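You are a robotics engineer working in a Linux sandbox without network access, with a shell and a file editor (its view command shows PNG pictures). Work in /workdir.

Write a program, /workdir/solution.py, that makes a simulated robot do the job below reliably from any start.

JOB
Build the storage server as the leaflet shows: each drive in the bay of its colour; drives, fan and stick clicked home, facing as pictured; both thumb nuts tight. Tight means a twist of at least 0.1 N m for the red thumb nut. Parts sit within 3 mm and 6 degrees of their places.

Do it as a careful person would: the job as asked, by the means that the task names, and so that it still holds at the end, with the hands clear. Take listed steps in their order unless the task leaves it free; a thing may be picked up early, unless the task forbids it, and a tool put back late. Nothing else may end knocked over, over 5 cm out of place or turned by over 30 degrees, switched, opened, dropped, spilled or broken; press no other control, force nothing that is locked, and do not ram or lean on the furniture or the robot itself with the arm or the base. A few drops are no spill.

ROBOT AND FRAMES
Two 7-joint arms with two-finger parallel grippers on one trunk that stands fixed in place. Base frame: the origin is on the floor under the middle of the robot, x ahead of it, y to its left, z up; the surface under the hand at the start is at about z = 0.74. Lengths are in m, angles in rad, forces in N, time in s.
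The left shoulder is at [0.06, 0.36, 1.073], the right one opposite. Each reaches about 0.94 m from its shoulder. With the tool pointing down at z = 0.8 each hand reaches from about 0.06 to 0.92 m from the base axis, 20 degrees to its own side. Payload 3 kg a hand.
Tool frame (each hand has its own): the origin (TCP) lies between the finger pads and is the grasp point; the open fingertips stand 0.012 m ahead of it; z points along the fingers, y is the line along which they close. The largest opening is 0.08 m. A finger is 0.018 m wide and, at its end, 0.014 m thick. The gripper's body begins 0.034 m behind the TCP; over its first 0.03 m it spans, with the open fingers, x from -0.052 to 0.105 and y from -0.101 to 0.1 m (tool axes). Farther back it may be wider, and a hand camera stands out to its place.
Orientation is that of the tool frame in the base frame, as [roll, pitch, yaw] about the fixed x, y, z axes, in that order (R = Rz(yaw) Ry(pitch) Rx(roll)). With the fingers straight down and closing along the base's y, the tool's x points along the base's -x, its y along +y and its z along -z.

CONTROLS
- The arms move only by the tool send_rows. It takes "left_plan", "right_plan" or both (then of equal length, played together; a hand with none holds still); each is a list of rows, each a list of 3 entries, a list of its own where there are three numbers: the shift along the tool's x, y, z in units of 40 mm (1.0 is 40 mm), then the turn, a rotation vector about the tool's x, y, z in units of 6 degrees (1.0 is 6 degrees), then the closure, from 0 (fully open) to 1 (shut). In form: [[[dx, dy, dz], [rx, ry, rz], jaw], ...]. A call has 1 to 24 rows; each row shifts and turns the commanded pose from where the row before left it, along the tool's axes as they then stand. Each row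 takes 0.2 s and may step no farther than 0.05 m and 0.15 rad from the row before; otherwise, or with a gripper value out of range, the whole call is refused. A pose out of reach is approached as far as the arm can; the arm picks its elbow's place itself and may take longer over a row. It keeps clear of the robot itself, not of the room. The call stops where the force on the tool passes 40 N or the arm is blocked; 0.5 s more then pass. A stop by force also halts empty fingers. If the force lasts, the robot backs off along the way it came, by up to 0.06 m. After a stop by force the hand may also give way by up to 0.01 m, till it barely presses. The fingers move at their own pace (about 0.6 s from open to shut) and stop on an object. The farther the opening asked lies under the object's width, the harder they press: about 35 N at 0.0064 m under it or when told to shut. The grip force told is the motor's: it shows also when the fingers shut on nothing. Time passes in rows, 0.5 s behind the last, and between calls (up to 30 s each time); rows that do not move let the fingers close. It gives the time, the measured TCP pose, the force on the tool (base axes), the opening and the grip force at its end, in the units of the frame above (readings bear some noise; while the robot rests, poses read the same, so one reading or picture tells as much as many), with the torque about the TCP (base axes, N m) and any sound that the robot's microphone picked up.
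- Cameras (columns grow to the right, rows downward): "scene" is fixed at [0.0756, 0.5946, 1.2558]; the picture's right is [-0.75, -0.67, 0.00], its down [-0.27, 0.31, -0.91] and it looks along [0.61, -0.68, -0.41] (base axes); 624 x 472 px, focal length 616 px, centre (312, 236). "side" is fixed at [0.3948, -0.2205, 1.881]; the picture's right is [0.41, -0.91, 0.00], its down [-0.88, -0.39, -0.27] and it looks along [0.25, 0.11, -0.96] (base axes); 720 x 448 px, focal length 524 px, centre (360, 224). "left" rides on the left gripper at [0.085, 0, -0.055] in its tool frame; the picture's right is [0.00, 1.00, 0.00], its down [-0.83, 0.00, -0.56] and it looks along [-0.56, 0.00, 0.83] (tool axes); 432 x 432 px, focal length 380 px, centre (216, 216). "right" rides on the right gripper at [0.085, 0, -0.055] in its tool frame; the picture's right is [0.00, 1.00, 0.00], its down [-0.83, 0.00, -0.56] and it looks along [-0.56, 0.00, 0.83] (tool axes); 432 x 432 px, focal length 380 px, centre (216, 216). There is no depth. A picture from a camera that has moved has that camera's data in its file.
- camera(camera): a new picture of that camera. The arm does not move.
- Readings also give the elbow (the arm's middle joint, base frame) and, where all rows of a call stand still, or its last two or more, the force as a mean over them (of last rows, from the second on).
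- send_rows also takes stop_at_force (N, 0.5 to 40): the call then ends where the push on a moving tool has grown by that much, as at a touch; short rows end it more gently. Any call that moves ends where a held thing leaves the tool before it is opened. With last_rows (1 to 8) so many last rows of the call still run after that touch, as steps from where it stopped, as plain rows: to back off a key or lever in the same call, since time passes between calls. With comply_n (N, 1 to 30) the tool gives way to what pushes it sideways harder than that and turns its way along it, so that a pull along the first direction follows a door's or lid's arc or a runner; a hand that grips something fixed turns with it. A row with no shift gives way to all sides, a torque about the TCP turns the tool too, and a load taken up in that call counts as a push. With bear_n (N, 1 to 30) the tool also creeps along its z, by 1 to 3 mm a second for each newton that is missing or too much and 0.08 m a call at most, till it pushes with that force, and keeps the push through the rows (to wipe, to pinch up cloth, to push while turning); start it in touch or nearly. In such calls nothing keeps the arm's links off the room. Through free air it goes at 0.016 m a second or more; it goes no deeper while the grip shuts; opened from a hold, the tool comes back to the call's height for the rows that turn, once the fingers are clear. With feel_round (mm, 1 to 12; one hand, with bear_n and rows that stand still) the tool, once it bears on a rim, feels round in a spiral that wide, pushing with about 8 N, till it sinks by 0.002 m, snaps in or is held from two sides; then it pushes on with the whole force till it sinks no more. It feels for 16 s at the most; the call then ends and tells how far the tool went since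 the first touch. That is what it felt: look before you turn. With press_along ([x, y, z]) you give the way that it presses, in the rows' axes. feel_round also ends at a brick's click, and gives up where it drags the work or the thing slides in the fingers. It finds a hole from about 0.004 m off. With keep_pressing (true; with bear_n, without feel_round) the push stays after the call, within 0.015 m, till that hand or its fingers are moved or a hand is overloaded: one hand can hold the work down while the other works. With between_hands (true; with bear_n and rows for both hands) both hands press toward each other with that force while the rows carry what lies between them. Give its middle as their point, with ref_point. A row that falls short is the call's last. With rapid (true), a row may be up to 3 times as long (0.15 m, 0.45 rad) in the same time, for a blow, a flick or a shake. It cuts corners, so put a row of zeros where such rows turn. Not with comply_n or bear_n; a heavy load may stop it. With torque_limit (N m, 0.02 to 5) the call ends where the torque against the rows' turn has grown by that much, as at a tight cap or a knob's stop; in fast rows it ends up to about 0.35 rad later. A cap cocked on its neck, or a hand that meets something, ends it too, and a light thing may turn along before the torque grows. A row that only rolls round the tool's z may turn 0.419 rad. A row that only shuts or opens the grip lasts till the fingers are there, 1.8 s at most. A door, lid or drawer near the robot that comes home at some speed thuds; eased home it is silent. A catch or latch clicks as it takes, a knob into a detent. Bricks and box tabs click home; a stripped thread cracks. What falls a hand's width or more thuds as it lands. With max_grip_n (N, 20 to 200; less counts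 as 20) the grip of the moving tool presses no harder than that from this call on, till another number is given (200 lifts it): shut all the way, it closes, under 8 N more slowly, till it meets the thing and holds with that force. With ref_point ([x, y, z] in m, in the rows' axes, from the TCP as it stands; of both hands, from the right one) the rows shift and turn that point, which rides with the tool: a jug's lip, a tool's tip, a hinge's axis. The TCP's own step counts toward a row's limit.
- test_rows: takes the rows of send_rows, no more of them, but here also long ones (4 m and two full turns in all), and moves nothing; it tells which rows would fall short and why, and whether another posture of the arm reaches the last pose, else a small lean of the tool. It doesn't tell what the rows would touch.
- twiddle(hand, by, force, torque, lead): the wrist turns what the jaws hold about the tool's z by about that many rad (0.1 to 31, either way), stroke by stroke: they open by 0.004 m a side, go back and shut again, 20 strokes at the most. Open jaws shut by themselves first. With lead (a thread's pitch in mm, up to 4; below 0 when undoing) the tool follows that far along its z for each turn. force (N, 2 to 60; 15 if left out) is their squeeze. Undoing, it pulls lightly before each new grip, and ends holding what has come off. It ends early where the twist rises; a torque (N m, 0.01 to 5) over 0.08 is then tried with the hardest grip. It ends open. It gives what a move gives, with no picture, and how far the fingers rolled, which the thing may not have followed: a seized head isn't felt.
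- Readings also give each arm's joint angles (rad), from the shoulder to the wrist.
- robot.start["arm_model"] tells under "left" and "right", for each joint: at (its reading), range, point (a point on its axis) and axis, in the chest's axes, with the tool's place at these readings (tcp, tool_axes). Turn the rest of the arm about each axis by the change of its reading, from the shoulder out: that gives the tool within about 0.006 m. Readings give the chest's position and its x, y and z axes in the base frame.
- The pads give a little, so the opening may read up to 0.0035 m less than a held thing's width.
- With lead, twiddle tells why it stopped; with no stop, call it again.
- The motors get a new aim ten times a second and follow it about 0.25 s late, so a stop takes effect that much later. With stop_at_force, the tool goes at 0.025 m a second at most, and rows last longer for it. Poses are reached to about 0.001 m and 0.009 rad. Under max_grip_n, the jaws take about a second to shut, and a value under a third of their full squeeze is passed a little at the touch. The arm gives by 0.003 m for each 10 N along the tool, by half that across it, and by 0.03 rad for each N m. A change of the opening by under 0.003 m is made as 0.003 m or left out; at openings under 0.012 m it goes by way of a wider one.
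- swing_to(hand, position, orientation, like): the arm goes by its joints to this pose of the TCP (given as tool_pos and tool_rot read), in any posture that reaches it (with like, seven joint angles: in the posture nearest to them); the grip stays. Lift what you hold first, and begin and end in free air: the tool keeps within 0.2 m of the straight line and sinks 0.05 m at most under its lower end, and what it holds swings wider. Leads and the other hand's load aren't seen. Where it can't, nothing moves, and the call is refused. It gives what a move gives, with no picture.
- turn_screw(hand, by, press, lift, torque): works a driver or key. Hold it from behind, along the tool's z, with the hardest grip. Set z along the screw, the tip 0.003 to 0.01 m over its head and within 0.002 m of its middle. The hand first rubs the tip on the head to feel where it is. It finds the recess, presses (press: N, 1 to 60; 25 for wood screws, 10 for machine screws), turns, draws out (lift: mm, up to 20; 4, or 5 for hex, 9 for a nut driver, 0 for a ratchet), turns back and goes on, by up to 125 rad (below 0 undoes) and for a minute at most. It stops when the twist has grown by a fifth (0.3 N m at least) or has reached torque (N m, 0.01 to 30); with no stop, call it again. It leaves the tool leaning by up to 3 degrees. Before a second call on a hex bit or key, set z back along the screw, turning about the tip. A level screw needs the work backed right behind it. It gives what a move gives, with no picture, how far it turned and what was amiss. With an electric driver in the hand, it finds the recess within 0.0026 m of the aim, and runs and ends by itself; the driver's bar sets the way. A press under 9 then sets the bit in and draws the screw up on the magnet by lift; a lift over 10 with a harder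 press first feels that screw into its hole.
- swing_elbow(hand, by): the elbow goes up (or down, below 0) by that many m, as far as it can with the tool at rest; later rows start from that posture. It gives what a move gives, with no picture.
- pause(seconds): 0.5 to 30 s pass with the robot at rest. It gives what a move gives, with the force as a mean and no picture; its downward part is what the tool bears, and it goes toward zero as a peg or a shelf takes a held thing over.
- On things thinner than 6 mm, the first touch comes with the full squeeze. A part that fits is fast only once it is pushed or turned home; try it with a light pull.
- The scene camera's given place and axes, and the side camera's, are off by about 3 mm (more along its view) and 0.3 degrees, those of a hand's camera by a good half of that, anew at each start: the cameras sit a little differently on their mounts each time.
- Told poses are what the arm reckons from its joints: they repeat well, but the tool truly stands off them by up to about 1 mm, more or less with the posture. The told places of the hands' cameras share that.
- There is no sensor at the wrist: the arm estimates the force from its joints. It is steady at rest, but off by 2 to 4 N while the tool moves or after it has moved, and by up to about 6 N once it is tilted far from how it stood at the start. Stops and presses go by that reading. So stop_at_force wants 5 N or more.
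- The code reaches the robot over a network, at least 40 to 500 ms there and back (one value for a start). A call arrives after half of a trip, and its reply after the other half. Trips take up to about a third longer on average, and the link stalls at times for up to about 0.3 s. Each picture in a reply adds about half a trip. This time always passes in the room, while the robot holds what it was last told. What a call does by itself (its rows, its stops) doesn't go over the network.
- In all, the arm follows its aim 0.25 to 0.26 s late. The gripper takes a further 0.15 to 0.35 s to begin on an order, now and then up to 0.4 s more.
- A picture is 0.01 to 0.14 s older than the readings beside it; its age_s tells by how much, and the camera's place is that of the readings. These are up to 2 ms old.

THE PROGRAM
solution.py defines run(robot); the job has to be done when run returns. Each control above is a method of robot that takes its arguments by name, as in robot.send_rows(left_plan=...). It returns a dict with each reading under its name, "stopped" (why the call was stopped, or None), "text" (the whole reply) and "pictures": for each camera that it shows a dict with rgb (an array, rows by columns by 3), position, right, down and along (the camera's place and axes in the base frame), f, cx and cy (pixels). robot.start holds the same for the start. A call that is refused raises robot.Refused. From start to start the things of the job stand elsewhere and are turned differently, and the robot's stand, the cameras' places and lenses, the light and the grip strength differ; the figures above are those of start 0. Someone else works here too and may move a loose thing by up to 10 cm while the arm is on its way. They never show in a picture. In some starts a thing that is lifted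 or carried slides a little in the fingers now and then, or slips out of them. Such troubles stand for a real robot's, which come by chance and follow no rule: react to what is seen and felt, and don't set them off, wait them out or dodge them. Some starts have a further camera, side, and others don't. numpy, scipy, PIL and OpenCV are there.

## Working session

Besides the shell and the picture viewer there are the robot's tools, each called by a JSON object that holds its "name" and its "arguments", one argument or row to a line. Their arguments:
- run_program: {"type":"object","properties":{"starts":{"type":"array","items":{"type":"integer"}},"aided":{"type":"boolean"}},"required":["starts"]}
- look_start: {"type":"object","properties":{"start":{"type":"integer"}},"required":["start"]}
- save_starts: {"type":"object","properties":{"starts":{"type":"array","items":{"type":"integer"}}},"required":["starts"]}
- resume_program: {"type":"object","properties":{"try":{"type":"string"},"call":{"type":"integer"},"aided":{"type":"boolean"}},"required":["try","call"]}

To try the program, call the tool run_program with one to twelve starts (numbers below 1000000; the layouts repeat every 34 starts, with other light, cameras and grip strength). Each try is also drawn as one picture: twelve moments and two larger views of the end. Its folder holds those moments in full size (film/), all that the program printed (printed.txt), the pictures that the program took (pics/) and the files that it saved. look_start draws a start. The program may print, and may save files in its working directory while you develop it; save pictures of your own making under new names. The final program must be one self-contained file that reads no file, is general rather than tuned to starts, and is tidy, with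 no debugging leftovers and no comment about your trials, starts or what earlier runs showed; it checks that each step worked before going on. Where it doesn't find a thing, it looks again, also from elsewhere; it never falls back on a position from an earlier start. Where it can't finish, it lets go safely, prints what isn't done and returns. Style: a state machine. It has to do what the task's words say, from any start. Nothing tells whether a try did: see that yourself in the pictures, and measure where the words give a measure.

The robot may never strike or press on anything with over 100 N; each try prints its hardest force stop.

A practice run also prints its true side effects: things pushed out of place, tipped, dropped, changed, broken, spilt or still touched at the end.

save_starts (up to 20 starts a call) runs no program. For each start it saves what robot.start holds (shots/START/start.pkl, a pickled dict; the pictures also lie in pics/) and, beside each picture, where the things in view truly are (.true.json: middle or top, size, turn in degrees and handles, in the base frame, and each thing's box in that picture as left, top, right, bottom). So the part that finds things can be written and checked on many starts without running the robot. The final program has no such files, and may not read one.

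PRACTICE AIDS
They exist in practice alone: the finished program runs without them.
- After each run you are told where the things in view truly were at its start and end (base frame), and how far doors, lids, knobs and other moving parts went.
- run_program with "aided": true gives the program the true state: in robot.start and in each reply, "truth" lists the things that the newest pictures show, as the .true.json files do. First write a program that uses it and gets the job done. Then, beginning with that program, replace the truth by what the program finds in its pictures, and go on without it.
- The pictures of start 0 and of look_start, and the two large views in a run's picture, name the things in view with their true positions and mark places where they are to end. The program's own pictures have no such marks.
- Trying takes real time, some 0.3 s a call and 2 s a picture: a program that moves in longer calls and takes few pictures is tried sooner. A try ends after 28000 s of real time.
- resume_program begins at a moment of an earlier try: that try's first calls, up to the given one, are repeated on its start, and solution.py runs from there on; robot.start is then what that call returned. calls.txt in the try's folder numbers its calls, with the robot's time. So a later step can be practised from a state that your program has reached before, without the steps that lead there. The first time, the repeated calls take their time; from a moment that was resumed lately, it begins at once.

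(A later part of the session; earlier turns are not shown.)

```bash
cd /workdir && cat src/d_shapes.py src/e_world.py
```

```text
# ---------------------------------------------------------------- the things

def finger_shape(opening):
    """The edges of both fingers that the hand's own camera sees."""
    lines = [((9, 1.5, 9.2), (9, 14, 9.2)), ((9, 9.3, -6.1), (9, 9.3, 9.2)), ((9, 14.35, -6.1), (9, 14.35, 9.2)),
             ((9, 0, -6.1), (9, 9, -6.1)), ((9, 8.2, -6.1), (-8.4, 8.2, -6.1)), ((-8.4, 0, -6.1), (-8.4, 8, -6.1)),
             ((9, -0.1, -6.1), (9, -0.1, 0.5)), ((9, -0.1, -6.1), (2.5, -0.1, -6.1)),
             ((-8.4, -0.1, -6.1), (-2.5, -0.1, -6.1)), ((9, 16.2, -7), (10, 22.6, -18))]
    shape = Shape()
    for ends, sign in itertools.product(lines, (-1, 1)):
        shape.line(*(np.add(ends, [0, opening / 2 / MM, 0]) * [1, sign, 1]), (0.7, 0, -0.7), "any")
    return shape


DECK = 28
BAYS = {"blue": 48, "green": 16, "yellow": -16, "red": -48}
GROOVE_Y, FAN_X, FILTER_X, POST_X, PORT = 53, 87, -85, 117, (85, -79)
POST_TOP, STUD_TOP, LID_THICKNESS = 132.5, 144, 3
CHASSIS_BASE = Boxes.spanning([(-129, 129), (-93, 65), (0, DECK)])
SERVER = Boxes.spanning([[(-129, 129), (-58, 58), (0, 150)], [(-45, 45), (-8, 8), (150, 161)]])


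def chassis_shape():
    shape = Shape("green")
    shape.box((-130, 130), (-94.2, 65.9), (0, DECK), "light", trim=9)
    for colour, x in BAYS.items():
        shape.pocket(x, 0, (11.1, 38.6), (DECK, 62), 3.3, colour, colour)
    for sign in (-1, 1):
        shape.pocket(0, sign * GROOVE_Y, (103.4, 4.8), (DECK, 44), 2.2, "dark", "dark")
        shape.cylinder(sign * POST_X, 0, (DECK, POST_TOP), 5.4, "light")
        shape.cylinder(sign * POST_X, 0, (POST_TOP, STUD_TOP), 2.4, "light")
    shape.pocket(FAN_X, 0, (15.9, 43.5), (DECK, 44), 3, "dark", "any")
    shape.pocket(FILTER_X, 0, (6.3, 43.5), (DECK, 46), 2.6, "dark", "dark")
    shape.pocket(*PORT, (9.4, 5.65), (DECK, 37), 3.1, "any", "any")
    return shape


def drive_shape(colour):
    """The body with its connector, its tape, its label and its board."""
    shape = Shape(colour, 0.7 * DEG)
    shape.box((-7.5, 7.5), (-35, 35), (10, 100), "light")
    shape.spots = shape.spots[(shape.spots[:, 3] > -0.5) | (shape.spots[:, 2] > 52 * MM)]
    shape.box((-5.8, 5.8), (-34.5, 34.5), (0, 10), "any")
    shape.box((-7.7, 7.7), (-35.2, -5.3), (86, 100.2), colour)
    shape.face([(0, 7.7), (-29, 29), (30, 82)], 0, 1, "any")
    shape.face([(-7.7, 0), (-30, 30), (11, 50)], 0, -1, "any")
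    return shape


def fan_shape():
    shape = Shape("dark", 3 * DEG)
    shape.box((-12.5, 12.5), (-40, 40), (0, 80), "dark")
    shape.spots = shape.spots[shape.spots[:, 3] < 0.5]
    shape.add_spots(np.array([(12.5, y * a, 40 + z * b) for y, z in ((38, 29), (29, 38), (31, 31))
                              for a, b in itertools.product((-1, 1), repeat=2)]), (1, 0, 0), "dark")
    shape.disc((12.8, 0, 40), 13.9, "light", axis=0)
    shape.disc((-12.8, 0, 40), 13.9, "dark", axis=0, sign=-1)
    for x, y, z in itertools.product((-1, 1), repeat=3):
        shape.disc((12.8 * x, 35.6 * y, 40 + 35.6 * z), 3, "any", axis=0, sign=x)
    return shape


def blade_match(pose, views, others):
    """How well the fan's seven blades stand as they should in this pose. They alone tell which edge is its top."""
    radius, angle = (grid.ravel() for grid in np.meshgrid(np.arange(18, 36) * MM, np.arange(84) * 2 * np.pi / 84))
    points = place(pose, np.c_[np.full(len(angle), 6 * MM), radius * np.cos(angle), 0.04 + radius * np.sin(angle)])
    facing = [view for view in views if unit(view.eye - points[0]) @ pose[:3, 0] > 0.7 and view.shows(points[::5], pose[:3, 0], others).all()]
    return sum(np.mean(np.log(sample(view.root, view.project(points)[0]).mean(1)) * np.cos(7 * angle - 40 * DEG)) for view in facing)


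def filter_shape():
    shape = Shape("orange", 1 * DEG)
    shape.box((-3, 3), (-40, 40), (0, 96), "orange")
    shape.spots = shape.spots[np.abs(shape.spots[:, 3]) < 0.5]
    for sign in (-1, 1):
        shape.face([(-3, 3), (-33.7, 33.7), (7, 79)], 0, sign, "dark")
        shape.add_spots(np.array([(3 * sign, y, 88) for y in (-30, -10, 10, 30)]), (sign, 0, 0), "orange")
    return shape


def panel_shape():
    shape = Shape(lean=1.2 * DEG)
    shape.box((-100, 100), (-1.5, 1.5), (0, 102), "any", clear=True)
    return shape


def lid_shape():
    shape = Shape("grey")
    shape.box((-129, 129), (-58, 58), (0, LID_THICKNESS), "grey")
    shape.box((-45, 45), (-8, 8), (16, 28), "light", bevel=1.7)
    for sign in (-1, 1):
        shape.box(sorted((33 * sign, 45 * sign)), (-8, 8), (LID_THICKNESS, 16), "light")
        shape.disc((POST_X * sign, 0, LID_THICKNESS), 2.8, "any")
        for y in (24, 32, 40, 48):
            shape.face([(-80, 80), (sign * y - 1.5, sign * y + 1.5), (0, LID_THICKNESS + 0.1)], 2, 1, "any")
    return shape


def nut_shape():
    shape = Shape("red")
    shape.cylinder(0, 0, (0, 13.2), 8.58, "red")
    shape.disc((0, 0, 15), 7.15, "red")
    shape.disc((0, 0, 0), 2.6, "any", sign=-1)
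    return shape


def stick_shape():
    shape = Shape("purple", 1.5 * DEG)
    shape.box((-9, 9), (-4.5, 4.5), (12, 42), "purple", bevel=1.7)
    shape.box((-6, 6), (-2.25, 2.25), (0, 12), "any")
    return shape


PANEL_SLOTS = (-24.4, 24.4)


def rack_shape():
    shape = Shape()
    shape.box((-100, 95), (-50, 171), (0, 4), "light")
    for x in (-70.5, -23.5, 23.5, 70.5):
        shape.pocket(x, 0, (11.1, 38.6), (4, 24), 2.8, "any", "any")
    shape.pocket(-10.5, 115, (6.5, 43.5), (4, 22), 2.8, "any", "any")
    shape.pocket(54.5, 115, (15.9, 43.5), (4, 16), 2.8, "any", "any")
    shape.pocket(-70.5, 100, (9.4, 5.65), (4, 12), 2.8, "any", "any")
    return shape


def panel_rack_shape():
    shape = Shape()
    shape.box((-120.3, 120.3), (-50, 50), (0, 3), "light")
    for y in PANEL_SLOTS:
        shape.pocket(0, y, (103.8, 4.9), (3, 20), 3.2, "any", "any")
    return shape


def leaflet_shape():
    """The leaning face, with its bottom edge along x, and the room behind it."""
    shape = Shape()
    depth, height = 170, 265
    normal = unit(np.array([0, -height, depth]))
    shape.quad([(-210, 0, 3), (210, 0, 3), (210, depth, height), (-210, depth, height)], normal, "beige")
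    shape.add_spots(np.linspace((-200, 8, 17), (200, 8, 17), 20), UP, "beige")
    lean = turn(x=-np.arctan2(depth, height))
    shape.solid = shape.opaque = Boxes.spanning([(-210, 210), (0.5, 120), (-60, np.hypot(depth, height))]).at(lean)
    return shape


BENCH_HALF_WIDTH, BENCH_DEPTH = 520, 600


def bench_shape():
    """The top, with its near edge along x."""
    shape = Shape()
    shape.face([(-BENCH_HALF_WIDTH, BENCH_HALF_WIDTH), (0, BENCH_DEPTH), (0, 0)], 2, 1, "any")
    shape.edges, shape.spots = shape.edges[shape.edges[:, 1] < 0.4], shape.spots[shape.spots[:, 1] < 0.25]
    shape.solid = Boxes.spanning([(-BENCH_HALF_WIDTH, BENCH_HALF_WIDTH), (0, BENCH_DEPTH), (-60, 0)])
    return shape


BEYOND_BENCH = Boxes.spanning([[(-1500, 1500), (-900, 3), (-1, 8)], [(BENCH_HALF_WIDTH, 1500), (-900, 900), (-1, 30)],
                               [(-1500, -BENCH_HALF_WIDTH), (-900, 900), (-1, 30)]])


# ---------------------------------------------------------------- how the things lie and are held

def loose(width):
    """The least opening that frees a thing of this width."""
    return min(max(width + 4 * MM, 13 * MM), FULL_OPENING)


class Grip:
    """The tool's pose in a thing's frame, with the width between the jaws.

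    To reach farther the hand may come rolled; the thing then swings into line as it is lifted."""

    def __init__(self, pose, width, cost=0.0, roll=0.0):
        self.pose, self.width, self.cost, self.roll = pose, width, cost, roll
        self.approach = pose @ turn(x=roll)
        self.snug = width > FULL_OPENING - MM
        self.straight = pose[2, 2] < -np.cos(4 * DEG)
        self.release = loose(width + 0.03 * abs(roll)) if width else 0.0


def pinches(points, closing, approach, width, tilts, cost=0.0, rolls=(0,)):
    """Grips at points in mm. They close along one direction and come along another, tilted about the first."""
    grips = []
    for point, tilt, roll, sign in itertools.product(points, tilts, rolls, (1, -1)):
        y = sign * np.array(closing, float)
        z = place(turn(*np.multiply(closing, tilt * DEG)), approach)
        grips.append(Grip(frame(np.multiply(point, MM), np.transpose([np.cross(y, z), y, z])), width * MM, cost + abs(tilt) / 40, roll * DEG))
    return grips


def lying(shape, up):
    """The pose at the base's axis in which the thing rests on the bench with this direction of its own upward."""
    side = np.cross(up, UP)
    tipped = turn(*(side * np.pi / 2 if side.any() else [np.pi * (up[2] < 0), 0, 0]))
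    corners = shape.solid.at(tipped).corners().reshape(-1, 3)
    middle = (corners.min(0) + corners.max(0)) / 2
    return shift(-middle[0], -middle[1], BENCH_Z - corners[:, 2].min()) @ tipped


X, Y = np.eye(3)[:2]
PLATE = 4 * MM
FACING = -90 * DEG
HALF_TURN = [np.eye(4), turn(z=np.pi)]
ANY_TURN = [turn(z=k * 15 * DEG) for k in range(24)]
FAN_TURNS = [shift(z=0.04) @ turn(x=k * np.pi / 2) @ shift(z=-0.04) for k in range(4)]
TILTS = (0, 15, -15, 30, -30, 45, -45)


class Thing:
    """A thing on the bench. Its pose is kept relative to its carrier: a hand, the chassis or nothing."""

    def __init__(self, name, shape, rests=(), yaws=(), alike=(np.eye(4),), grips=(), turns=(np.eye(4),), presses=(),
                 sure=0.6, stands=True, small=False):
        self.name, self.shape, self.yaws, self.alike = name, shape, yaws, alike
        self.presses, self.sure, self.stands, self.small = presses, sure, stands, small
        self.rests = [lying(shape, up) for up in rests]
        self.upright = lying(shape, UP)
        self.grips = [Grip(spin @ grip.pose, grip.width, grip.cost, grip.roll) for grip in grips if self.takes(grip) for spin in turns]
        self.carrier, self.local, self.gripped, self.origin = None, turn(z=FACING), None, None
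        self.lost, self.fallen = True, False

    def takes(self, grip):
        """Whether the hand is clear of the thing itself in this grip."""
        solid = self.shape.solid.at(inverse(grip.approach))
        return PALM.gap(solid) > 3 * MM and finger_boxes(max(grip.release, grip.width + 4 * MM)).gap(solid) > MM

    @property
    def pose(self):
        return self.local if self.carrier is None else self.carrier.pose @ self.local

    @property
    def solid(self):
        return self.shape.solid.at(self.pose)

    def put(self, pose, carrier=None):
        self.carrier, self.lost = carrier, False
        self.local = pose if carrier is None else inverse(carrier.pose) @ pose


def make_fixtures():
    quarters = FACING + np.arange(4) * np.pi / 2
    return [Thing("bench", bench_shape(), yaws=FACING + np.arange(-6, 6.1, 0.5) * DEG),
            Thing("leaflet", leaflet_shape(), yaws=FACING + np.arange(-25, 26) * DEG, sure=0.4),
            Thing("rack", rack_shape(), yaws=quarters, sure=0.55),
            Thing("panel rack", panel_rack_shape(), yaws=quarters[:2], alike=HALF_TURN)]


def make_chassis():
    bays = [grip for x in BAYS.values() for z, tilts in ((58, [0]), (60, TILTS[1:3]), (61, TILTS[3:5]))
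            for grip in pinches([(x, 0, z)], Y, -UP, 77.2, tilts, abs(x) / 60)]
    chassis = Thing("chassis", chassis_shape(), [UP], grips=bays, sure=0.55)
    chassis.grips += pinches([(FAN_X + 14.4, y, 45) for y in (-28, 28)], X, -UP, 3, TILTS[1:5])
    return chassis


def make_drive(colour):
    flat = [grip for side in (1, -1) for x, tilts in ((6.5, [0]), (8.5, TILTS[1:3]), (9.5, TILTS[3:5]))
            for grip in pinches([(side * x, 0, 32)], Y, -side * X, 70, tilts)]
    edgewise = [grip for side in (1, -1) for grip in pinches([(0, side * 25, 32)], X, -side * Y, 15, TILTS[:5])]
    return Thing(f"{colour} drive", drive_shape(colour), [UP, X, -X, Y, -Y], sure=0.52,
                 grips=pinches([(0, 0, 86)], Y, -UP, 70, TILTS) + flat + edgewise,
                 presses=pinches([(0, 0, 112)], Y, -UP, 0, TILTS[:5]))


def make_fan():
    edges = [grip for side in (1, -1) for x, tilts in ((10.5, [0]), (12, TILTS[1:3]), (14, TILTS[3:5]))
             for z in (40, 31, 49)[:3 if any(tilts) else 1] for grip in pinches([(side * x, 0, z)], Y, -side * X, 80, tilts, abs(z - 40) / 20)]
    deep = pinches([(0, 0, 68)], X, -UP, 25, TILTS[:3]) + pinches([(0, 0, 74)], X, -UP, 25, [0], 0.5)
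    shallow = [grip for y in (26, -26) for z, tilts in ((84, [0]), (86, TILTS[1:3])) for grip in pinches([(0, y, z)], X, -UP, 25, tilts, 0.3)]
    return Thing("fan", fan_shape(), [X, UP, -X], alike=FAN_TURNS, sure=0.65,
                 grips=edges + deep + shallow, turns=FAN_TURNS,
                 presses=pinches([(0, 0, 92)], Y, -UP, 0, [0]) + pinches([(0, 0, 95)], X, -UP, 0, TILTS[1:5]))


def make_filter():
    return Thing("dust filter", filter_shape(), [UP, X], alike=HALF_TURN, sure=0.45, stands=False,
                 grips=pinches([(0, 24, 90), (0, -24, 90)], X, -UP, 6, TILTS),
                 presses=pinches([(0, 0, 108)], X, -UP, 0, [0]) + pinches([(0, 0, 108)], Y, -UP, 0, [0]))


def make_panel():
    return Thing("side panel", panel_shape(), [Y], alike=HALF_TURN, sure=0.3, stands=False,
                 grips=pinches([(72, 0, 96), (-72, 0, 96)], Y, -UP, 3, TILTS[:5]),
                 presses=pinches([(0, 0, 114)], Y, -UP, 0, [0]))


def make_lid():
    tilts = (*TILTS[:5], 38, -38)
    return Thing("lid", lid_shape(), [UP], yaws=np.arange(0, 180, 3) * DEG, alike=HALF_TURN, sure=0.55,
                 grips=pinches([(0, 0, 22)], Y, -UP, 16, tilts) + pinches([(22, 0, 22), (-22, 0, 22)], Y, -UP, 16, tilts, 1)
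                 + pinches([(x, 0, 26) for x in (-22, 0, 22)], Y, -UP, 16, tilts, 3, rolls=(14, -14)))


def make_nut():
    upright = [grip for z, tilts in ((13.5, [0]), (15.7, TILTS[1:3]), (16.2, (23, -23)), (16.7, TILTS[3:5])) for grip in pinches([(0, 0, z)], Y, -UP, 17.6, tilts)]
    slanted = [grip for side in (1, -1) for z, tilts in ((15.7, (45, 63)), (7.5, [90]), (-0.7, (135, 153)))
               for grip in pinches([(side * 7.6, 0, z)], Y, -UP, 17.6, np.multiply(side, tilts), 1.5)]
    return Thing("thumb nut", nut_shape(), [UP, X, -UP], alike=ANY_TURN, sure=0.65, small=True,
                 grips=upright + slanted, turns=ANY_TURN[:12])


def make_stick():
    flat = [grip for side in (1, -1) for grip in pinches([(0, side * 11.6, 35)], X, -UP, 18, (-side * 45, -side * 50), 1)]
    return Thing("boot stick", stick_shape(), [UP, Y, X], alike=HALF_TURN, sure=0.25, stands=False, small=True,
                 grips=pinches([(0, 0, 35)], X, -UP, 18, (0, 15, -15, 33, -33, 45, -45)) + flat,
                 presses=pinches([(0, 1, 57)], X, -UP, 0, [33]) + pinches([(0, -1, 57)], X, -UP, 0, [-33]))


# ---------------------------------------------------------------- what is known of the bench

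class World:
    """Both arms and all things, kept up to date from the hands' cameras."""

    def __init__(self, link):
        self.link = link
        self.arms = [Arm(link, side) for side in SIDES]
        self.bench, self.leaflet, self.rack, self.panel_rack = self.fixtures = make_fixtures()
        self.chassis, self.fan, self.filter, self.lid, self.stick = make_chassis(), make_fan(), make_filter(), make_lid(), make_stick()
        self.drives = [make_drive(colour) for colour in BAYS]
        self.panels, self.nuts = [make_panel(), make_panel()], [make_nut(), make_nut()]
        self.things = [self.bench, self.leaflet, self.chassis, self.lid, self.panel_rack, *self.drives, self.filter, self.stick,
                       self.rack, *self.panels, self.fan, *self.nuts]
        self.before_nuts = [*self.drives, self.fan, self.filter, *self.panels, self.lid]

    def other(self, arm):
        return self.arms[arm is self.arms[0]]

    def load(self, arm):
        return next((thing for thing in self.things if thing.carrier is arm), None)

    def known(self, without):
        return [thing for thing in self.things if not thing.lost and thing not in without]

    def solids(self, *without):
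        return Boxes.joined(thing.solid for thing in self.known(without))

    def opaques(self, *without):
        beyond = [] if self.bench.lost or self.bench in without else [BEYOND_BENCH.at(self.bench.pose)]
        return Boxes.joined(beyond + [thing.shape.opaque.at(thing.pose) for thing in self.known(without)])

    def picture(self, arm):
        picture = self.link.call("camera", camera=arm.side)["pictures"][arm.side]
        arm.exact = camera_pose(picture) @ inverse(CAMERA)
        if arm.camera_offset is None:
            fingers = View(picture, CAMERA, Boxes())
            found, _ = fit(finger_shape(arm.gap), np.eye(4), [fingers], Boxes(), CAMERA, [1.5 * MM, 1.5 * MM, 3 * MM] + [0.01 * DEG] * 3)
            arm.camera_offset = shift(*-found[:3, 3])
        blockers = Boxes.joined([finger_boxes(arm.gap).grown(MM).at(arm.pose), self.other(arm).body()])
        return View(picture, arm.pose @ arm.camera_offset @ CAMERA, blockers)

    def guesses(self, thing, views, depths):
        """Groups of poses at which to look for the thing. The first is where it is expected."""
        expected = [thing.pose] if not thing.lost else [thing.origin] if thing.fallen else []
        yield [self.supported(thing, pose) for pose in expected]
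        taken = Boxes.joined(rival.solid for rival in self.known([thing, *self.fixtures])).grown(4 * MM)

        def vacant(poses):
            return [pose for pose in poses if taken.distance([thing.shape.middle(pose)[:3, 3]])[0] > 0]

        if thing in self.panels and not self.panel_rack.lost:
            yield vacant(self.panel_slots())
        levels = [0] + [top - BENCH_Z for _, top in self.plates(thing) if thing.fallen and top > BENCH_Z + 0.01]
        for level, rest in itertools.product(levels, thing.rests if thing.shape.colour != "any" else ()):
            poses = colour_guesses(thing.shape, raised(rest, level), views, taken, depths)
            yield vacant(self.supported(thing, pose) for pose in poses if abs(self.footing(thing, pose)) < 7 * MM)
        if len(thing.yaws):
            yield vacant(outline_guesses(thing.shape, thing.yaws, views, depths))

    def panel_slots(self):
        return [self.panel_rack.pose @ shift(0, y * MM, PLATE) for y in PANEL_SLOTS]

    def plates(self, thing):
        """The flat parts on which this thing could lie, each with the height of its top."""
        bases = [base for base in self.known([thing]) if base in (self.rack, self.panel_rack, self.chassis, self.lid)]
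        plates = [base.solid.part(0) for base in bases if thing not in (*self.fixtures, self.chassis)]
        return [(plate, plate.centre[0, 2] + plate.half[0, 2]) for plate in plates]

    def footing(self, thing, pose):
        """How far the thing has to rise to rest on the bench or on the plates under it."""
        corners = thing.shape.solid.at(pose).corners().reshape(-1, 3)
        feet = corners + (corners.mean(0) - corners) * [0.3, 0.3, 0]
        floor = np.full(len(feet), BENCH_Z + PLATE * (self.rack.lost and thing in (*self.drives, self.filter, self.stick)))
        for plate, top in self.plates(thing):
            over = (plate.distance(feet * [1, 1, 0] + plate.centre * UP) == 0) & (feet[:, 2] > top - 7 * MM)
            floor = np.maximum(floor, top * over)
        return (floor - feet[:, 2]).max()

    def supported(self, thing, pose, views=()):
        """The pose, set on what is under it if it is nearly there: along the line of sight, or else upright."""
        if thing is self.bench:
            return raised(pose, BENCH_Z - pose[2, 3])
        rise = self.footing(thing, pose)
        way = unit(views[0].eye - thing.shape.middle(pose)[:3, 3]) if len(views) == 1 else UP
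        return shift(*rise * way / max(way[2], 0.5)) @ pose if abs(rise) < 7 * MM else pose

    def locate(self, thing, views):
        """Finds the thing in the pictures, where it was or anywhere else. Returns whether it did.

        The first good match counts, or the best of all for a thing that has fallen."""
        others = self.opaques(thing)
        depths = [view.open_depth(others) for view in views]
        pose, mark = None, thing.sure
        for rank, guesses in enumerate(self.guesses(thing, views, depths)):
            match = best_fit(thing.shape, guesses, views, others, depths, rank == 0, thing.fallen)
            pose, mark = match if match[1] > mark else (pose, mark)
            if pose is not None and not thing.fallen:
                break
        if pose is None:
            thing.lost = True
            return False
        if thing is not self.chassis:
            pose = self.supported(thing, pose, views)
        if thing in self.panels and not self.panel_rack.lost:
            self.refine(self.panel_rack, views)
            pose = next((slot for slot in self.panel_slots() if apart(slot, pose)[0] < 0.025), pose)
        if thing in self.nuts and pose[2, 2] > 0.9:
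            pose = pose @ turn(z=heading(thing.pose) - heading(pose))
        likes = sorted((pose @ spin for spin in thing.alike), key=lambda like: apart(like, thing.pose)[1])
        thing.put(max(likes, key=lambda like: blade_match(like, views, others)) if thing is self.fan else likes[0])
        return True

    def refine(self, thing, views, distance=1.5 * MM):
        """Corrects a resting thing's pose by a little. Returns the share of its edges that were found."""
        shape = thing.shape
        pose, share = fit(shape, self.supported(thing, thing.pose), views, self.opaques(thing), shape.middle(thing.pose), shape.doubt(distance))
        thing.put(pose if thing is self.chassis else self.supported(thing, pose, views))
        return share

    def gauge(self, thing, views):
        """Measures how a thing sits in the hand, as it was gripped or slid. Returns the share of its edges that were found."""
        arm, others, gripped = thing.carrier, self.opaques(thing), thing.carrier.pose @ thing.gripped
        if all(others.hit(view.eye, thing.pose[None, :3, 3] - view.eye)[0] < 1 for view in views):
            return 0.0
        plays = ((1.2 * MM, 0.1 * MM, 0.4 * DEG + min(thing.shape.lean, DEG)), (6 * MM, 6 * MM, 8 * DEG))
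        if thing in self.panels:
            plays = ((1e-5, 1e-5, 1e-5),) * 2
        firm, slid = (fit(thing.shape, gripped, views, others, arm.pose, [x, 0.3 * MM, z, 0.3 * DEG, swivel, 0.4 * DEG]) for x, z, swivel in plays)
        pose, share = slid if slid[1] > firm[1] + 0.1 else firm
        thing.put(pose, arm)
        if share > firm[1]:
            thing.gripped = thing.local
        return share
```

```bash
cd /workdir && cat src/c_see.py
```

```text
# ---------------------------------------------------------------- seeing

HUES = {"red": (0, 11), "orange": (24, 11), "yellow": (48, 13), "green": (138, 35), "blue": (214, 22), "purple": (264, 22)}
COLOURS = (*HUES, "dark", "grey", "light", "beige", "any")
RANDOM = np.random.default_rng(0)


def soft(value):
    return 0.5 + 0.5 * np.tanh(value)


def sample(image, pixels):
    """The image's values at these pixel places, of any leading shape."""
    flat = np.float32(pixels).reshape(-1, 2)
    grid = np.resize(flat, (len(flat) // 1024 + 1, 1024, 2))
    values = cv2.remap(image, grid, None, cv2.INTER_LINEAR, borderMode=cv2.BORDER_REPLICATE)
    return values.reshape(-1, *image.shape[2:])[:len(flat)].reshape(*pixels.shape[:-1], *image.shape[2:])


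def camera_pose(picture):
    axes = np.transpose([picture["right"], picture["down"], picture["along"]])
    return frame(picture["position"], Rotation.from_matrix(axes).as_matrix())


class View:
    """A picture with its camera, its colour maps, its gradients and what blocks its sight."""

    def __init__(self, picture, camera, blockers):
        self.camera, self.focal = camera, picture["f"]
        self.centre = np.array([picture["cx"], picture["cy"]]) - 0.5
        self.blockers = blockers
        rgb = cv2.GaussianBlur(np.float32(picture["rgb"]), (0, 0), 0.7) + 4
        self.size = np.array(rgb.shape[1::-1])
        plain = rgb[(np.ptp(rgb, axis=2) < 0.3 * rgb.max(2)) & (rgb.max(2) >= np.percentile(rgb.max(2), 35))]
        if len(plain):
            rgb /= np.median(plain / plain.mean(1, keepdims=True), axis=0) * np.median(plain)
        self.colours = self.colour_maps(rgb)
        self.root = np.sqrt(rgb)
        self.slopes = [cv2.Scharr(self.root, -1, *order, scale=1 / 32) for order in ((1, 0), (0, 1))]

    @property
    def eye(self):
        return self.camera[:3, 3]

    @staticmethod
    def colour_maps(rgb):
        hue, saturation, value = cv2.split(cv2.cvtColor(rgb, cv2.COLOR_RGB2HSV))
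        vivid = soft((saturation - 0.33) / 0.07) * soft((value - 0.22) / 0.06)
        maps = [vivid * soft((width - np.abs((hue - middle + 180) % 360 - 180)) / 4) for middle, width in HUES.values()]
        dark, grey = soft((0.6 - value) / 0.12), soft((0.76 - value) / 0.06)
        red, green, blue = cv2.split(cv2.GaussianBlur(rgb, (0, 0), 1.0))
        warm, light = soft(((red + green) / (2 * blue) - 1.045) / 0.035), (1 - vivid) * (1 - dark)
        return np.dstack([*maps, (1 - vivid) * dark, (1 - vivid) * grey, light, light * warm, np.ones_like(dark)])

    def project(self, points):
        local = (points - self.eye) @ self.camera[:3, :3]
        depth = np.maximum(local[..., 2], 1e-3)
        return self.centre + self.focal * local[..., :2] / depth[..., None], depth

    def rays(self, pixels):
        return np.c_[(pixels - self.centre) / self.focal, np.ones(len(pixels))] @ self.camera[:3, :3].T

    def frames(self, pixels, margin=3):
        return ((pixels > margin) & (pixels < self.size - 1 - margin)).all(-1)

    def colour_at(self, pixels, colours):
        column, row = np.moveaxis(np.clip(np.rint(pixels), 0, self.size - 1).astype(int), -1, 0)
        return self.colours[row, column, colours]

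    def open_depth(self, others):
        """How far the sight is free, for every fourth pixel."""
        columns, rows = np.meshgrid(*(np.arange(0, size + 4, 4) for size in self.size))
        rays = self.rays(np.c_[columns.ravel(), rows.ravel()])
        return Boxes.joined([self.blockers, others.grown(3 * MM)]).hit(self.eye, rays).reshape(rows.shape)

    def reaches(self, pixels, depth, free):
        """Which places lie in the picture, within its free depth."""
        column, row = np.moveaxis(np.rint(np.clip(pixels, 0, self.size) / 4).astype(int), -1, 0)
        return self.frames(pixels) & (free[row, column] > depth - 2 * MM)

    def shows(self, points, normals, blockers):
        """Which surface points lie in the picture, face the camera and are not hidden."""
        shown = self.frames(self.project(points)[0]) & ((unit(self.eye - points) * normals).sum(1) > 0.06)
        shown[shown] = Boxes.joined([self.blockers, blockers]).hit(self.eye, points[shown] - self.eye) > 1
        return shown


class Shape:
    """A thing's model in its own frame, built from parts given in mm."""

    def __init__(self, colour="any", lean=0.15 * DEG):
        self.colour, self.lean = colour, lean
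        self.solid, self.opaque = Boxes(), Boxes()
        self.edges, self.spots = np.zeros((0, 11)), np.zeros((0, 7))

    def middle(self, pose):
        """A level frame in the middle of the thing."""
        corners = self.solid.corners().reshape(-1, 3)
        return frame(place(pose, (corners.min(0) + corners.max(0)) / 2))

    def doubt(self, distance, askew=False):
        """The spread for a thing at rest whose place is known to about this distance."""
        size, lean = np.linalg.norm(self.solid.corners()[..., :2], axis=2).max(), 7 * DEG if askew else self.lean
        return [distance, distance, min(0.02 * size, 1.2 * MM) + lean * size, lean, lean, min(distance / size, 0.2)]

    def upper_spots(self, pose):
        """A choice of the coloured spots that do not face down in this pose, in the base frame."""
        spots = np.c_[place(pose, self.spots[:, :3]), self.spots[:, 3:6] @ pose[:3, :3].T, self.spots[:, 6]]
        spots = spots[(spots[:, 5] > -0.1) & (self.opaque.distance(self.spots[:, :3]) > 0)]
        kinds = [spots[spots[:, 6] == kind] for kind in np.unique(spots[:, 6])]
        return np.concatenate([kind[np.argsort(np.arange(len(kind)) * 0.618 % 1 - 0.6 * kind[:, 5])[:30]]
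                               for kind in kinds if len(kinds) == 1 or COLOURS[int(kind[0, 6])] != "any"])

    def add_edges(self, points, tangents, normal, colour, girth=0.0):
        """Edge points whose colour lies to the left of the tangent, seen from outside."""
        ways = [np.broadcast_to(way, points.shape) for way in (tangents, normal)]
        rest = np.tile([COLOURS.index(colour), girth * MM], (len(points), 1))
        self.edges = np.r_[self.edges, np.hstack([points * MM, *ways, rest])]

    def add_spots(self, points, normal, colour):
        self.spots = np.r_[self.spots, np.c_[points * MM, np.tile([*normal, COLOURS.index(colour)], (len(points), 1))]]

    def line(self, start, end, normal, colour, girth=0.0, trim=0.5):
        way = np.subtract(end, start, dtype=float)
        length = np.linalg.norm(way)
        if length > 2 * trim + 2:
            count = int(1.3 * np.sqrt(length)) + 1
            along = trim + (np.arange(count) + 0.5) / count * (length - 2 * trim)
            self.add_edges(start + along[:, None] * way / length, way / length, normal, colour, girth)

    def quad(self, corners, normal, colour, trim=0.5):
        corners = np.array(corners, float)
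        if np.cross(corners[1] - corners[0], corners[3] - corners[0]) @ normal < 0:
            corners = corners[::-1]
        for start, end in zip(corners, np.roll(corners, -1, 0)):
            self.line(start, end, normal, colour, trim=trim)
        a, b = corners[1] - corners[0], corners[3] - corners[0]
        counts = [int(np.sqrt(np.linalg.norm(side)) / 1.8) + 1 for side in (a, b)]
        self.add_spots(np.array([corners[0] + (i + 0.5) / counts[0] * a + (j + 0.5) / counts[1] * b
                                 for i, j in np.ndindex(*counts)]), normal, colour)

    def face(self, spans, axis, sign, colour, trim=0.5):
        """The face of the box with these spans that looks along an axis."""
        u, v = (axis + 1) % 3, (axis + 2) % 3
        corners = np.full((4, 3), float(spans[axis][int(sign > 0)]))
        corners[:, u], corners[:, v] = np.take(spans[u], [0, 1, 1, 0]), np.take(spans[v], [0, 0, 1, 1])
        self.quad(corners, sign * np.eye(3)[axis], colour, trim)

    def block(self, spans, inset=0.0):
        """Room that the thing takes; less the inset, it also hides what lies behind."""
        self.solid = Boxes.joined([self.solid, Boxes.spanning(spans)])
        if inset is not None:
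            self.opaque = Boxes.joined([self.opaque, Boxes.spanning(spans).grown(-(0.1 + np.array(inset)) * MM)])

    def box(self, x, y, z, colour, trim=0.5, bevel=0.0, clear=False):
        self.block((x, y, z), None if clear else bevel * 0.7)
        outer = np.array([x, y, z], float)
        inner = outer + [bevel, -bevel]
        for axis, sign in itertools.product(range(3), (-1, 1)):
            self.face(np.where(np.arange(3)[:, None] == axis, outer, inner), axis, sign, colour, trim)
        for axis, signs in itertools.product(range(3) if bevel else (), itertools.product((-1, 1), repeat=2)):
            a, b = (sign * np.eye(3)[(axis + k) % 3] for k, sign in zip((1, 2), signs))
            middle, half = inner.mean(1), np.ptp(inner, axis=1) / 2
            ends = [middle + (a + b + sign * np.eye(3)[axis]) * half for sign in (-1, 1)]
            self.quad([ends[0] + bevel * a, ends[1] + bevel * a, ends[1] + bevel * b, ends[0] + bevel * b], unit(a + b), colour)

    def pocket(self, x, y, half, z, wall, colour, mouth):
        """A walled slot round the place x, y."""
        self.box((x - half[0], x + half[0]), (y - half[1], y + half[1]), z, colour)
        self.face([(x - half[0] + wall, x + half[0] - wall), (y - half[1] + wall, y + half[1] - wall), z], 2, 1, mouth)

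    def disc(self, centre, radius, colour, axis=2, sign=1, rim=False):
        normal, u = sign * np.eye(3)[axis], np.eye(3)[(axis + 1) % 3]
        angles = np.linspace(0, 2 * np.pi, 4 * int(1.6 * np.sqrt(radius)) + 4, endpoint=False)[:, None]
        outward = np.cos(angles) * u + np.sin(angles) * np.cross(normal, u)
        self.add_edges(centre + radius * outward, np.cross(normal, outward), normal, colour)
        self.add_spots(centre + 0.55 * radius * outward[::2], normal, colour)
        if rim:
            self.add_edges(centre + radius * outward, np.cross(outward, normal), outward, colour)

    def cylinder(self, x, y, z, radius, colour):
        self.block(((x - radius, x + radius), (y - radius, y + radius), z), (0.32 * radius, 0.32 * radius, 0))
        for sign in (-1, 1):
            self.disc((x, y, z[sign > 0]), radius, colour, sign=sign, rim=sign < 0)
            self.line((x, y, z[sign > 0]), (x, y, z[sign < 0]), (0, 0, 0), colour, girth=radius)


def edge_evidence(shape, pose, view, others, about, spread):
    """For each edge point in sight: how it moves across itself with the pose, and the picture's edges near it."""
    edges = shape.edges
    points, tangents, normals = place(pose, edges[:, :3]), edges[:, 3:6] @ pose[:3, :3].T, edges[:, 6:9] @ pose[:3, :3].T
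    to_eye = unit(view.eye - points)
    normals = np.where(edges[:, 10:] > 0, to_eye, normals)
    points = points + edges[:, 10:] * unit(np.cross(tangents, to_eye))
    shown = view.shows(points, normals, Boxes.joined([others, shape.opaque.at(pose)]))
    shown &= np.linalg.norm(np.cross(tangents, to_eye), axis=1) > 0.15
    points, tangents, colours = points[shown], tangents[shown], edges[shown, 9].astype(int)
    pixels, depth = view.project(points)
    along = unit(view.project(points + MM * tangents)[0] - pixels)
    outward = np.c_[-along[:, 1], along[:, 0]]
    gradient = np.c_[view.focal * outward, -(outward * (pixels - view.centre)).sum(1)] / depth[:, None]
    gradient = gradient @ view.camera[:3, :3].T @ about[:3, :3]
    moves = np.c_[gradient, np.cross(place(inverse(about), points), gradient)] * spread
    reach = int(np.clip(2.5 * np.linalg.norm(moves, axis=1).max(initial=0), 5, 60))
    offsets = np.arange(-reach, reach + 0.1, 0.5)
    line = pixels[:, None] + offsets[:, None] * outward[:, None]
    du, dv = (sum(sample(slope, line + side * along[:, None]) for side in (-1.5, 0, 1.5)) / 3 for slope in view.slopes)
    across = np.linalg.norm(du * outward[:, None, :1] + dv * outward[:, None, 1:], axis=2)
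    aslant = np.linalg.norm(du * along[:, None, :1] + dv * along[:, None, 1:], axis=2)
    before, here, after = across[:, :-2], across[:, 1:-1], across[:, 2:]
    clear = np.maximum(here - 1.5 * aslant[:, 1:-1], 0) ** 2
    inside = view.colour_at(line[:, 1:-1] - 1.8 * outward[:, None], colours[:, None])
    weights = clear / (clear + 0.02 ** 2) * (0.2 + 0.8 * inside) * (here > before) * (here >= after) * view.frames(line[:, 1:-1], 1)
    places = offsets[1:-1] + 0.25 * np.clip((after - before) / (2 * here - before - after + 1e-9), -1, 1)
    best = np.argsort(-weights * np.exp(-(offsets[1:-1] / reach) ** 2), axis=1)[:, :6]
    return moves, np.take_along_axis(places, best, 1), np.take_along_axis(weights, best, 1)


def anneal(score, width, rounds, count):
    """The best of ever narrower random trials of six unit-spread numbers."""
    elite = np.zeros((1, 6))
    for _ in range(rounds):
        trials = np.r_[elite, elite[RANDOM.integers(len(elite), size=count)] + width * RANDOM.normal(size=(count, 6))]
        elite = trials[np.argsort(-score(trials, width))[:count // 16]]
        width *= 0.62
    return elite[0]


def fit(shape, pose, views, others, about, spread):
    """Lays the model's edges on those in the pictures. The pose may err by spread in the frame about.

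    Returns the pose and the share of the edges that were found."""
    spread, total = np.array(spread), np.zeros(6)
    result, share = pose, 0.0
    for width, rounds in ((1.0, 7), (0.25, 4), (0.05, 0)):
        evidence = [edge_evidence(shape, result, view, others, about, spread) for view in views]
        moves, places, weights = (np.float32(np.concatenate(part)) for part in zip(*evidence))
        if len(moves) < 8:
            return pose, 0.0
        lever = np.linalg.norm(moves, axis=1)
        firmness = 0.004 * len(moves)

        def score(trials, width):
            misses = (np.float32(trials) @ moves.T)[:, None] - places.T
            blur = np.maximum(0.4 * width * lever, 0.9)
            return (weights.T / (1 + (misses / blur) ** 2)).max(1).sum(1) - firmness * ((total + trials) ** 2).sum(1)

        step = anneal(score, width, rounds, 400)
        for _ in range(8):
            misses = places - (moves @ step)[:, None]
            pull = weights * np.exp(-misses ** 2 / 1.6)
            pull *= pull / (pull.sum(1, keepdims=True) + 1e-9)
            step += np.linalg.solve((moves.T * pull.sum(1)) @ moves + firmness * np.eye(6),
                                    moves.T @ (pull * misses).sum(1) - firmness * (total + step))
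        share = float((weights * np.exp(-misses ** 2 / 3)).max(1).mean())
        total += step
        result = about @ twist(total * spread) @ inverse(about) @ pose
    return result, share


def colour_match(spots, turns, places, views, depths, expected=False):
    """How well the pictures bear out a thing's colours, for many poses given by their turns and places.

    Unless the thing is expected there, a colour that is out of sight counts against it."""
    points = spots[:, :3] @ turns.transpose(0, 2, 1) + places[:, None]
    normals = spots[:, 3:6] @ turns.transpose(0, 2, 1)
    colours = spots[:, 6].astype(int)
    agree, seen = np.zeros((2, *points.shape[:2]))
    for view, free in zip(views, depths):
        pixels, depth = view.project(points)
        weight = np.clip(3 * (unit(view.eye - points) * normals).sum(2), 0, 1) * view.reaches(pixels, depth, free)
        agree += weight * view.colour_at(pixels, colours)
        seen += weight
    kinds = colours[:, None] == np.unique(colours)
    in_sight = np.minimum(seen, 1) @ kinds / kinds.sum(0)
    borne, trust = (agree @ kinds) / (seen @ kinds + 1e-6), in_sight / (in_sight + 0.15) + 1e-6
    if expected:
        return np.exp(np.average(np.log(0.05 + borne), 1, trust)) * trust.max(1)
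    return np.exp(np.log(0.05 + borne * trust).mean(1))


def colour_guesses(shape, rest, views, taken, depths):
    """Poses, lying in the way rest, that put the thing's colours where the pictures show them."""
    spots, level = shape.upper_spots(rest), lowest(shape.solid.at(rest)) + 5 * MM
    colour = COLOURS.index(shape.colour)
    anchors = spots[spots[:, 6] == colour]
    anchors = anchors[anchors[:, 5] >= anchors[:, 5].max() - 0.5]

    def match(trials):
        turns = Rotation.from_rotvec(trials[:, 2:] * UP).as_matrix()
        free = taken.distance(np.c_[trials[:, :2], np.full(len(trials), level)]) > 0
        return colour_match(spots, turns, np.c_[trials[:, :2], np.zeros(len(trials))], views, depths) * (1 + free)

    seeds = [np.array([[0.7, 0, 0]])]
    for view, free in zip(views, depths):
        pixels = np.argwhere(view.colours[..., colour] > 0.7)[:, ::-1]
        if len(pixels):
            pixels = pixels[RANDOM.integers(len(pixels), size=4000)]
            rays, anchor = view.rays(pixels), anchors[RANDOM.integers(len(anchors), size=len(pixels))]
            depth = (anchor[:, 2] - view.eye[2]) / rays[:, 2]
            yaw = RANDOM.uniform(-np.pi, np.pi, len(pixels))
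            offset = (anchor[:, 0] + 1j * anchor[:, 1]) * np.exp(1j * yaw)
            trials = np.c_[view.eye[:2] + depth[:, None] * rays[:, :2] - np.c_[offset.real, offset.imag], yaw]
            seeds.append(trials[(depth > 0) & view.reaches(pixels, depth, free)][:1200])
    seeds = np.concatenate(seeds)
    seeds = seeds[np.argsort(-match(seeds))]
    size = np.linalg.norm(spots[:, :2], axis=1).max()
    scale = np.array([0.12 * size + 2 * MM] * 2 + [0.5])
    guesses = []
    while len(seeds) and len(guesses) < 4:
        seed = seeds[0]
        best = seed + scale * anneal(lambda trials, _: match(seed + scale * trials[:, :3]), 1.0, 7, 200)[:3]
        guesses.append(shift(*best[:2]) @ turn(z=best[2]) @ rest)
        seeds = seeds[np.linalg.norm(seeds[:, :2] - seed[:2], axis=1) > 0.6 * size + 5 * MM]
    return guesses


def outline_guesses(shape, yaws, views, depths):
    """Poses that put the thing's lowest edges on straight lines of the bench top as seen from above."""
    cell = 2.5 * MM
    grid = np.stack(np.meshgrid(np.arange(0.35, 1.2, cell), np.arange(-0.85, 0.7, cell), [BENCH_Z + 2 * MM], indexing="ij"), -1)[:, :, 0]
    lines, seen = 0j, 1e-3
    for view, free in zip(views, depths):
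        pixels, depth = view.project(grid)
        above = sample(view.root, pixels)
        slope = cv2.Scharr(above, -1, 0, 1, scale=1 / 32) + 1j * cv2.Scharr(above, -1, 1, 0, scale=1 / 32)
        shown = cv2.erode(np.uint8(view.reaches(pixels, depth, free)), np.ones((5, 5)))
        lines, seen = lines + shown * (slope ** 2).sum(2) / ((np.abs(slope) ** 2).sum(2) + 0.01 ** 2), seen + shown
    lines = lines / seen
    edges = shape.edges[(np.abs(shape.edges[:, 2]) < 5 * MM) & (np.abs(shape.edges[:, 5]) < 0.1)]
    points, tangents = edges[:, 0] + 1j * edges[:, 1], edges[:, 3] + 1j * edges[:, 4]
    reach = int(np.abs(points).max() / cell) + 1
    scores = []
    for yaw in yaws:
        cells = np.rint(points * np.exp(1j * yaw) / cell) + reach * (1 + 1j)
        pattern = np.zeros((2 * reach + 1,) * 2, complex)
        np.add.at(pattern, (cells.real.astype(int), cells.imag.astype(int)), -(tangents * np.exp(1j * yaw)) ** 2)
        scores.append(sum(cv2.filter2D(np.float32(part(lines)), -1, np.float32(part(pattern)), borderType=cv2.BORDER_CONSTANT)
                          for part in (np.real, np.imag)))
    best, which = np.max(scores, 0), np.argmax(scores, 0)
    peaks = np.argwhere(best == cv2.dilate(best, np.ones((15, 15))))
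    peaks = sorted(map(tuple, peaks), key=lambda peak: -best[peak])[:5]
    return [shift(*grid[peak][:2], BENCH_Z) @ turn(z=yaws[which[peak]]) for peak in peaks]


def best_fit(shape, guesses, views, others, depths, expected, fallen):
    """Fits the likeliest guesses. Returns the best pose and its mark from 0 to 1."""
    def likeness(pose):
        return colour_match(shape.upper_spots(pose), np.eye(3)[None], np.zeros((1, 3)), views, depths, expected)[0]

    ranked = sorted(((likeness(pose), pose) for pose in guesses), key=lambda guess: -guess[0])
    results = [(None, 0.0)]
    for (value, guess), askew in itertools.product(ranked[:5], {False, fallen}):
        if value > 0.8 * ranked[0][0]:
            pose, share = fit(shape, guess, views, others, shape.middle(guess), shape.doubt(5 * MM, askew))
            results.append((pose, float(np.sqrt(likeness(pose) * share)) - 0.05 * askew))
    return max(results, key=lambda result: result[1])
```

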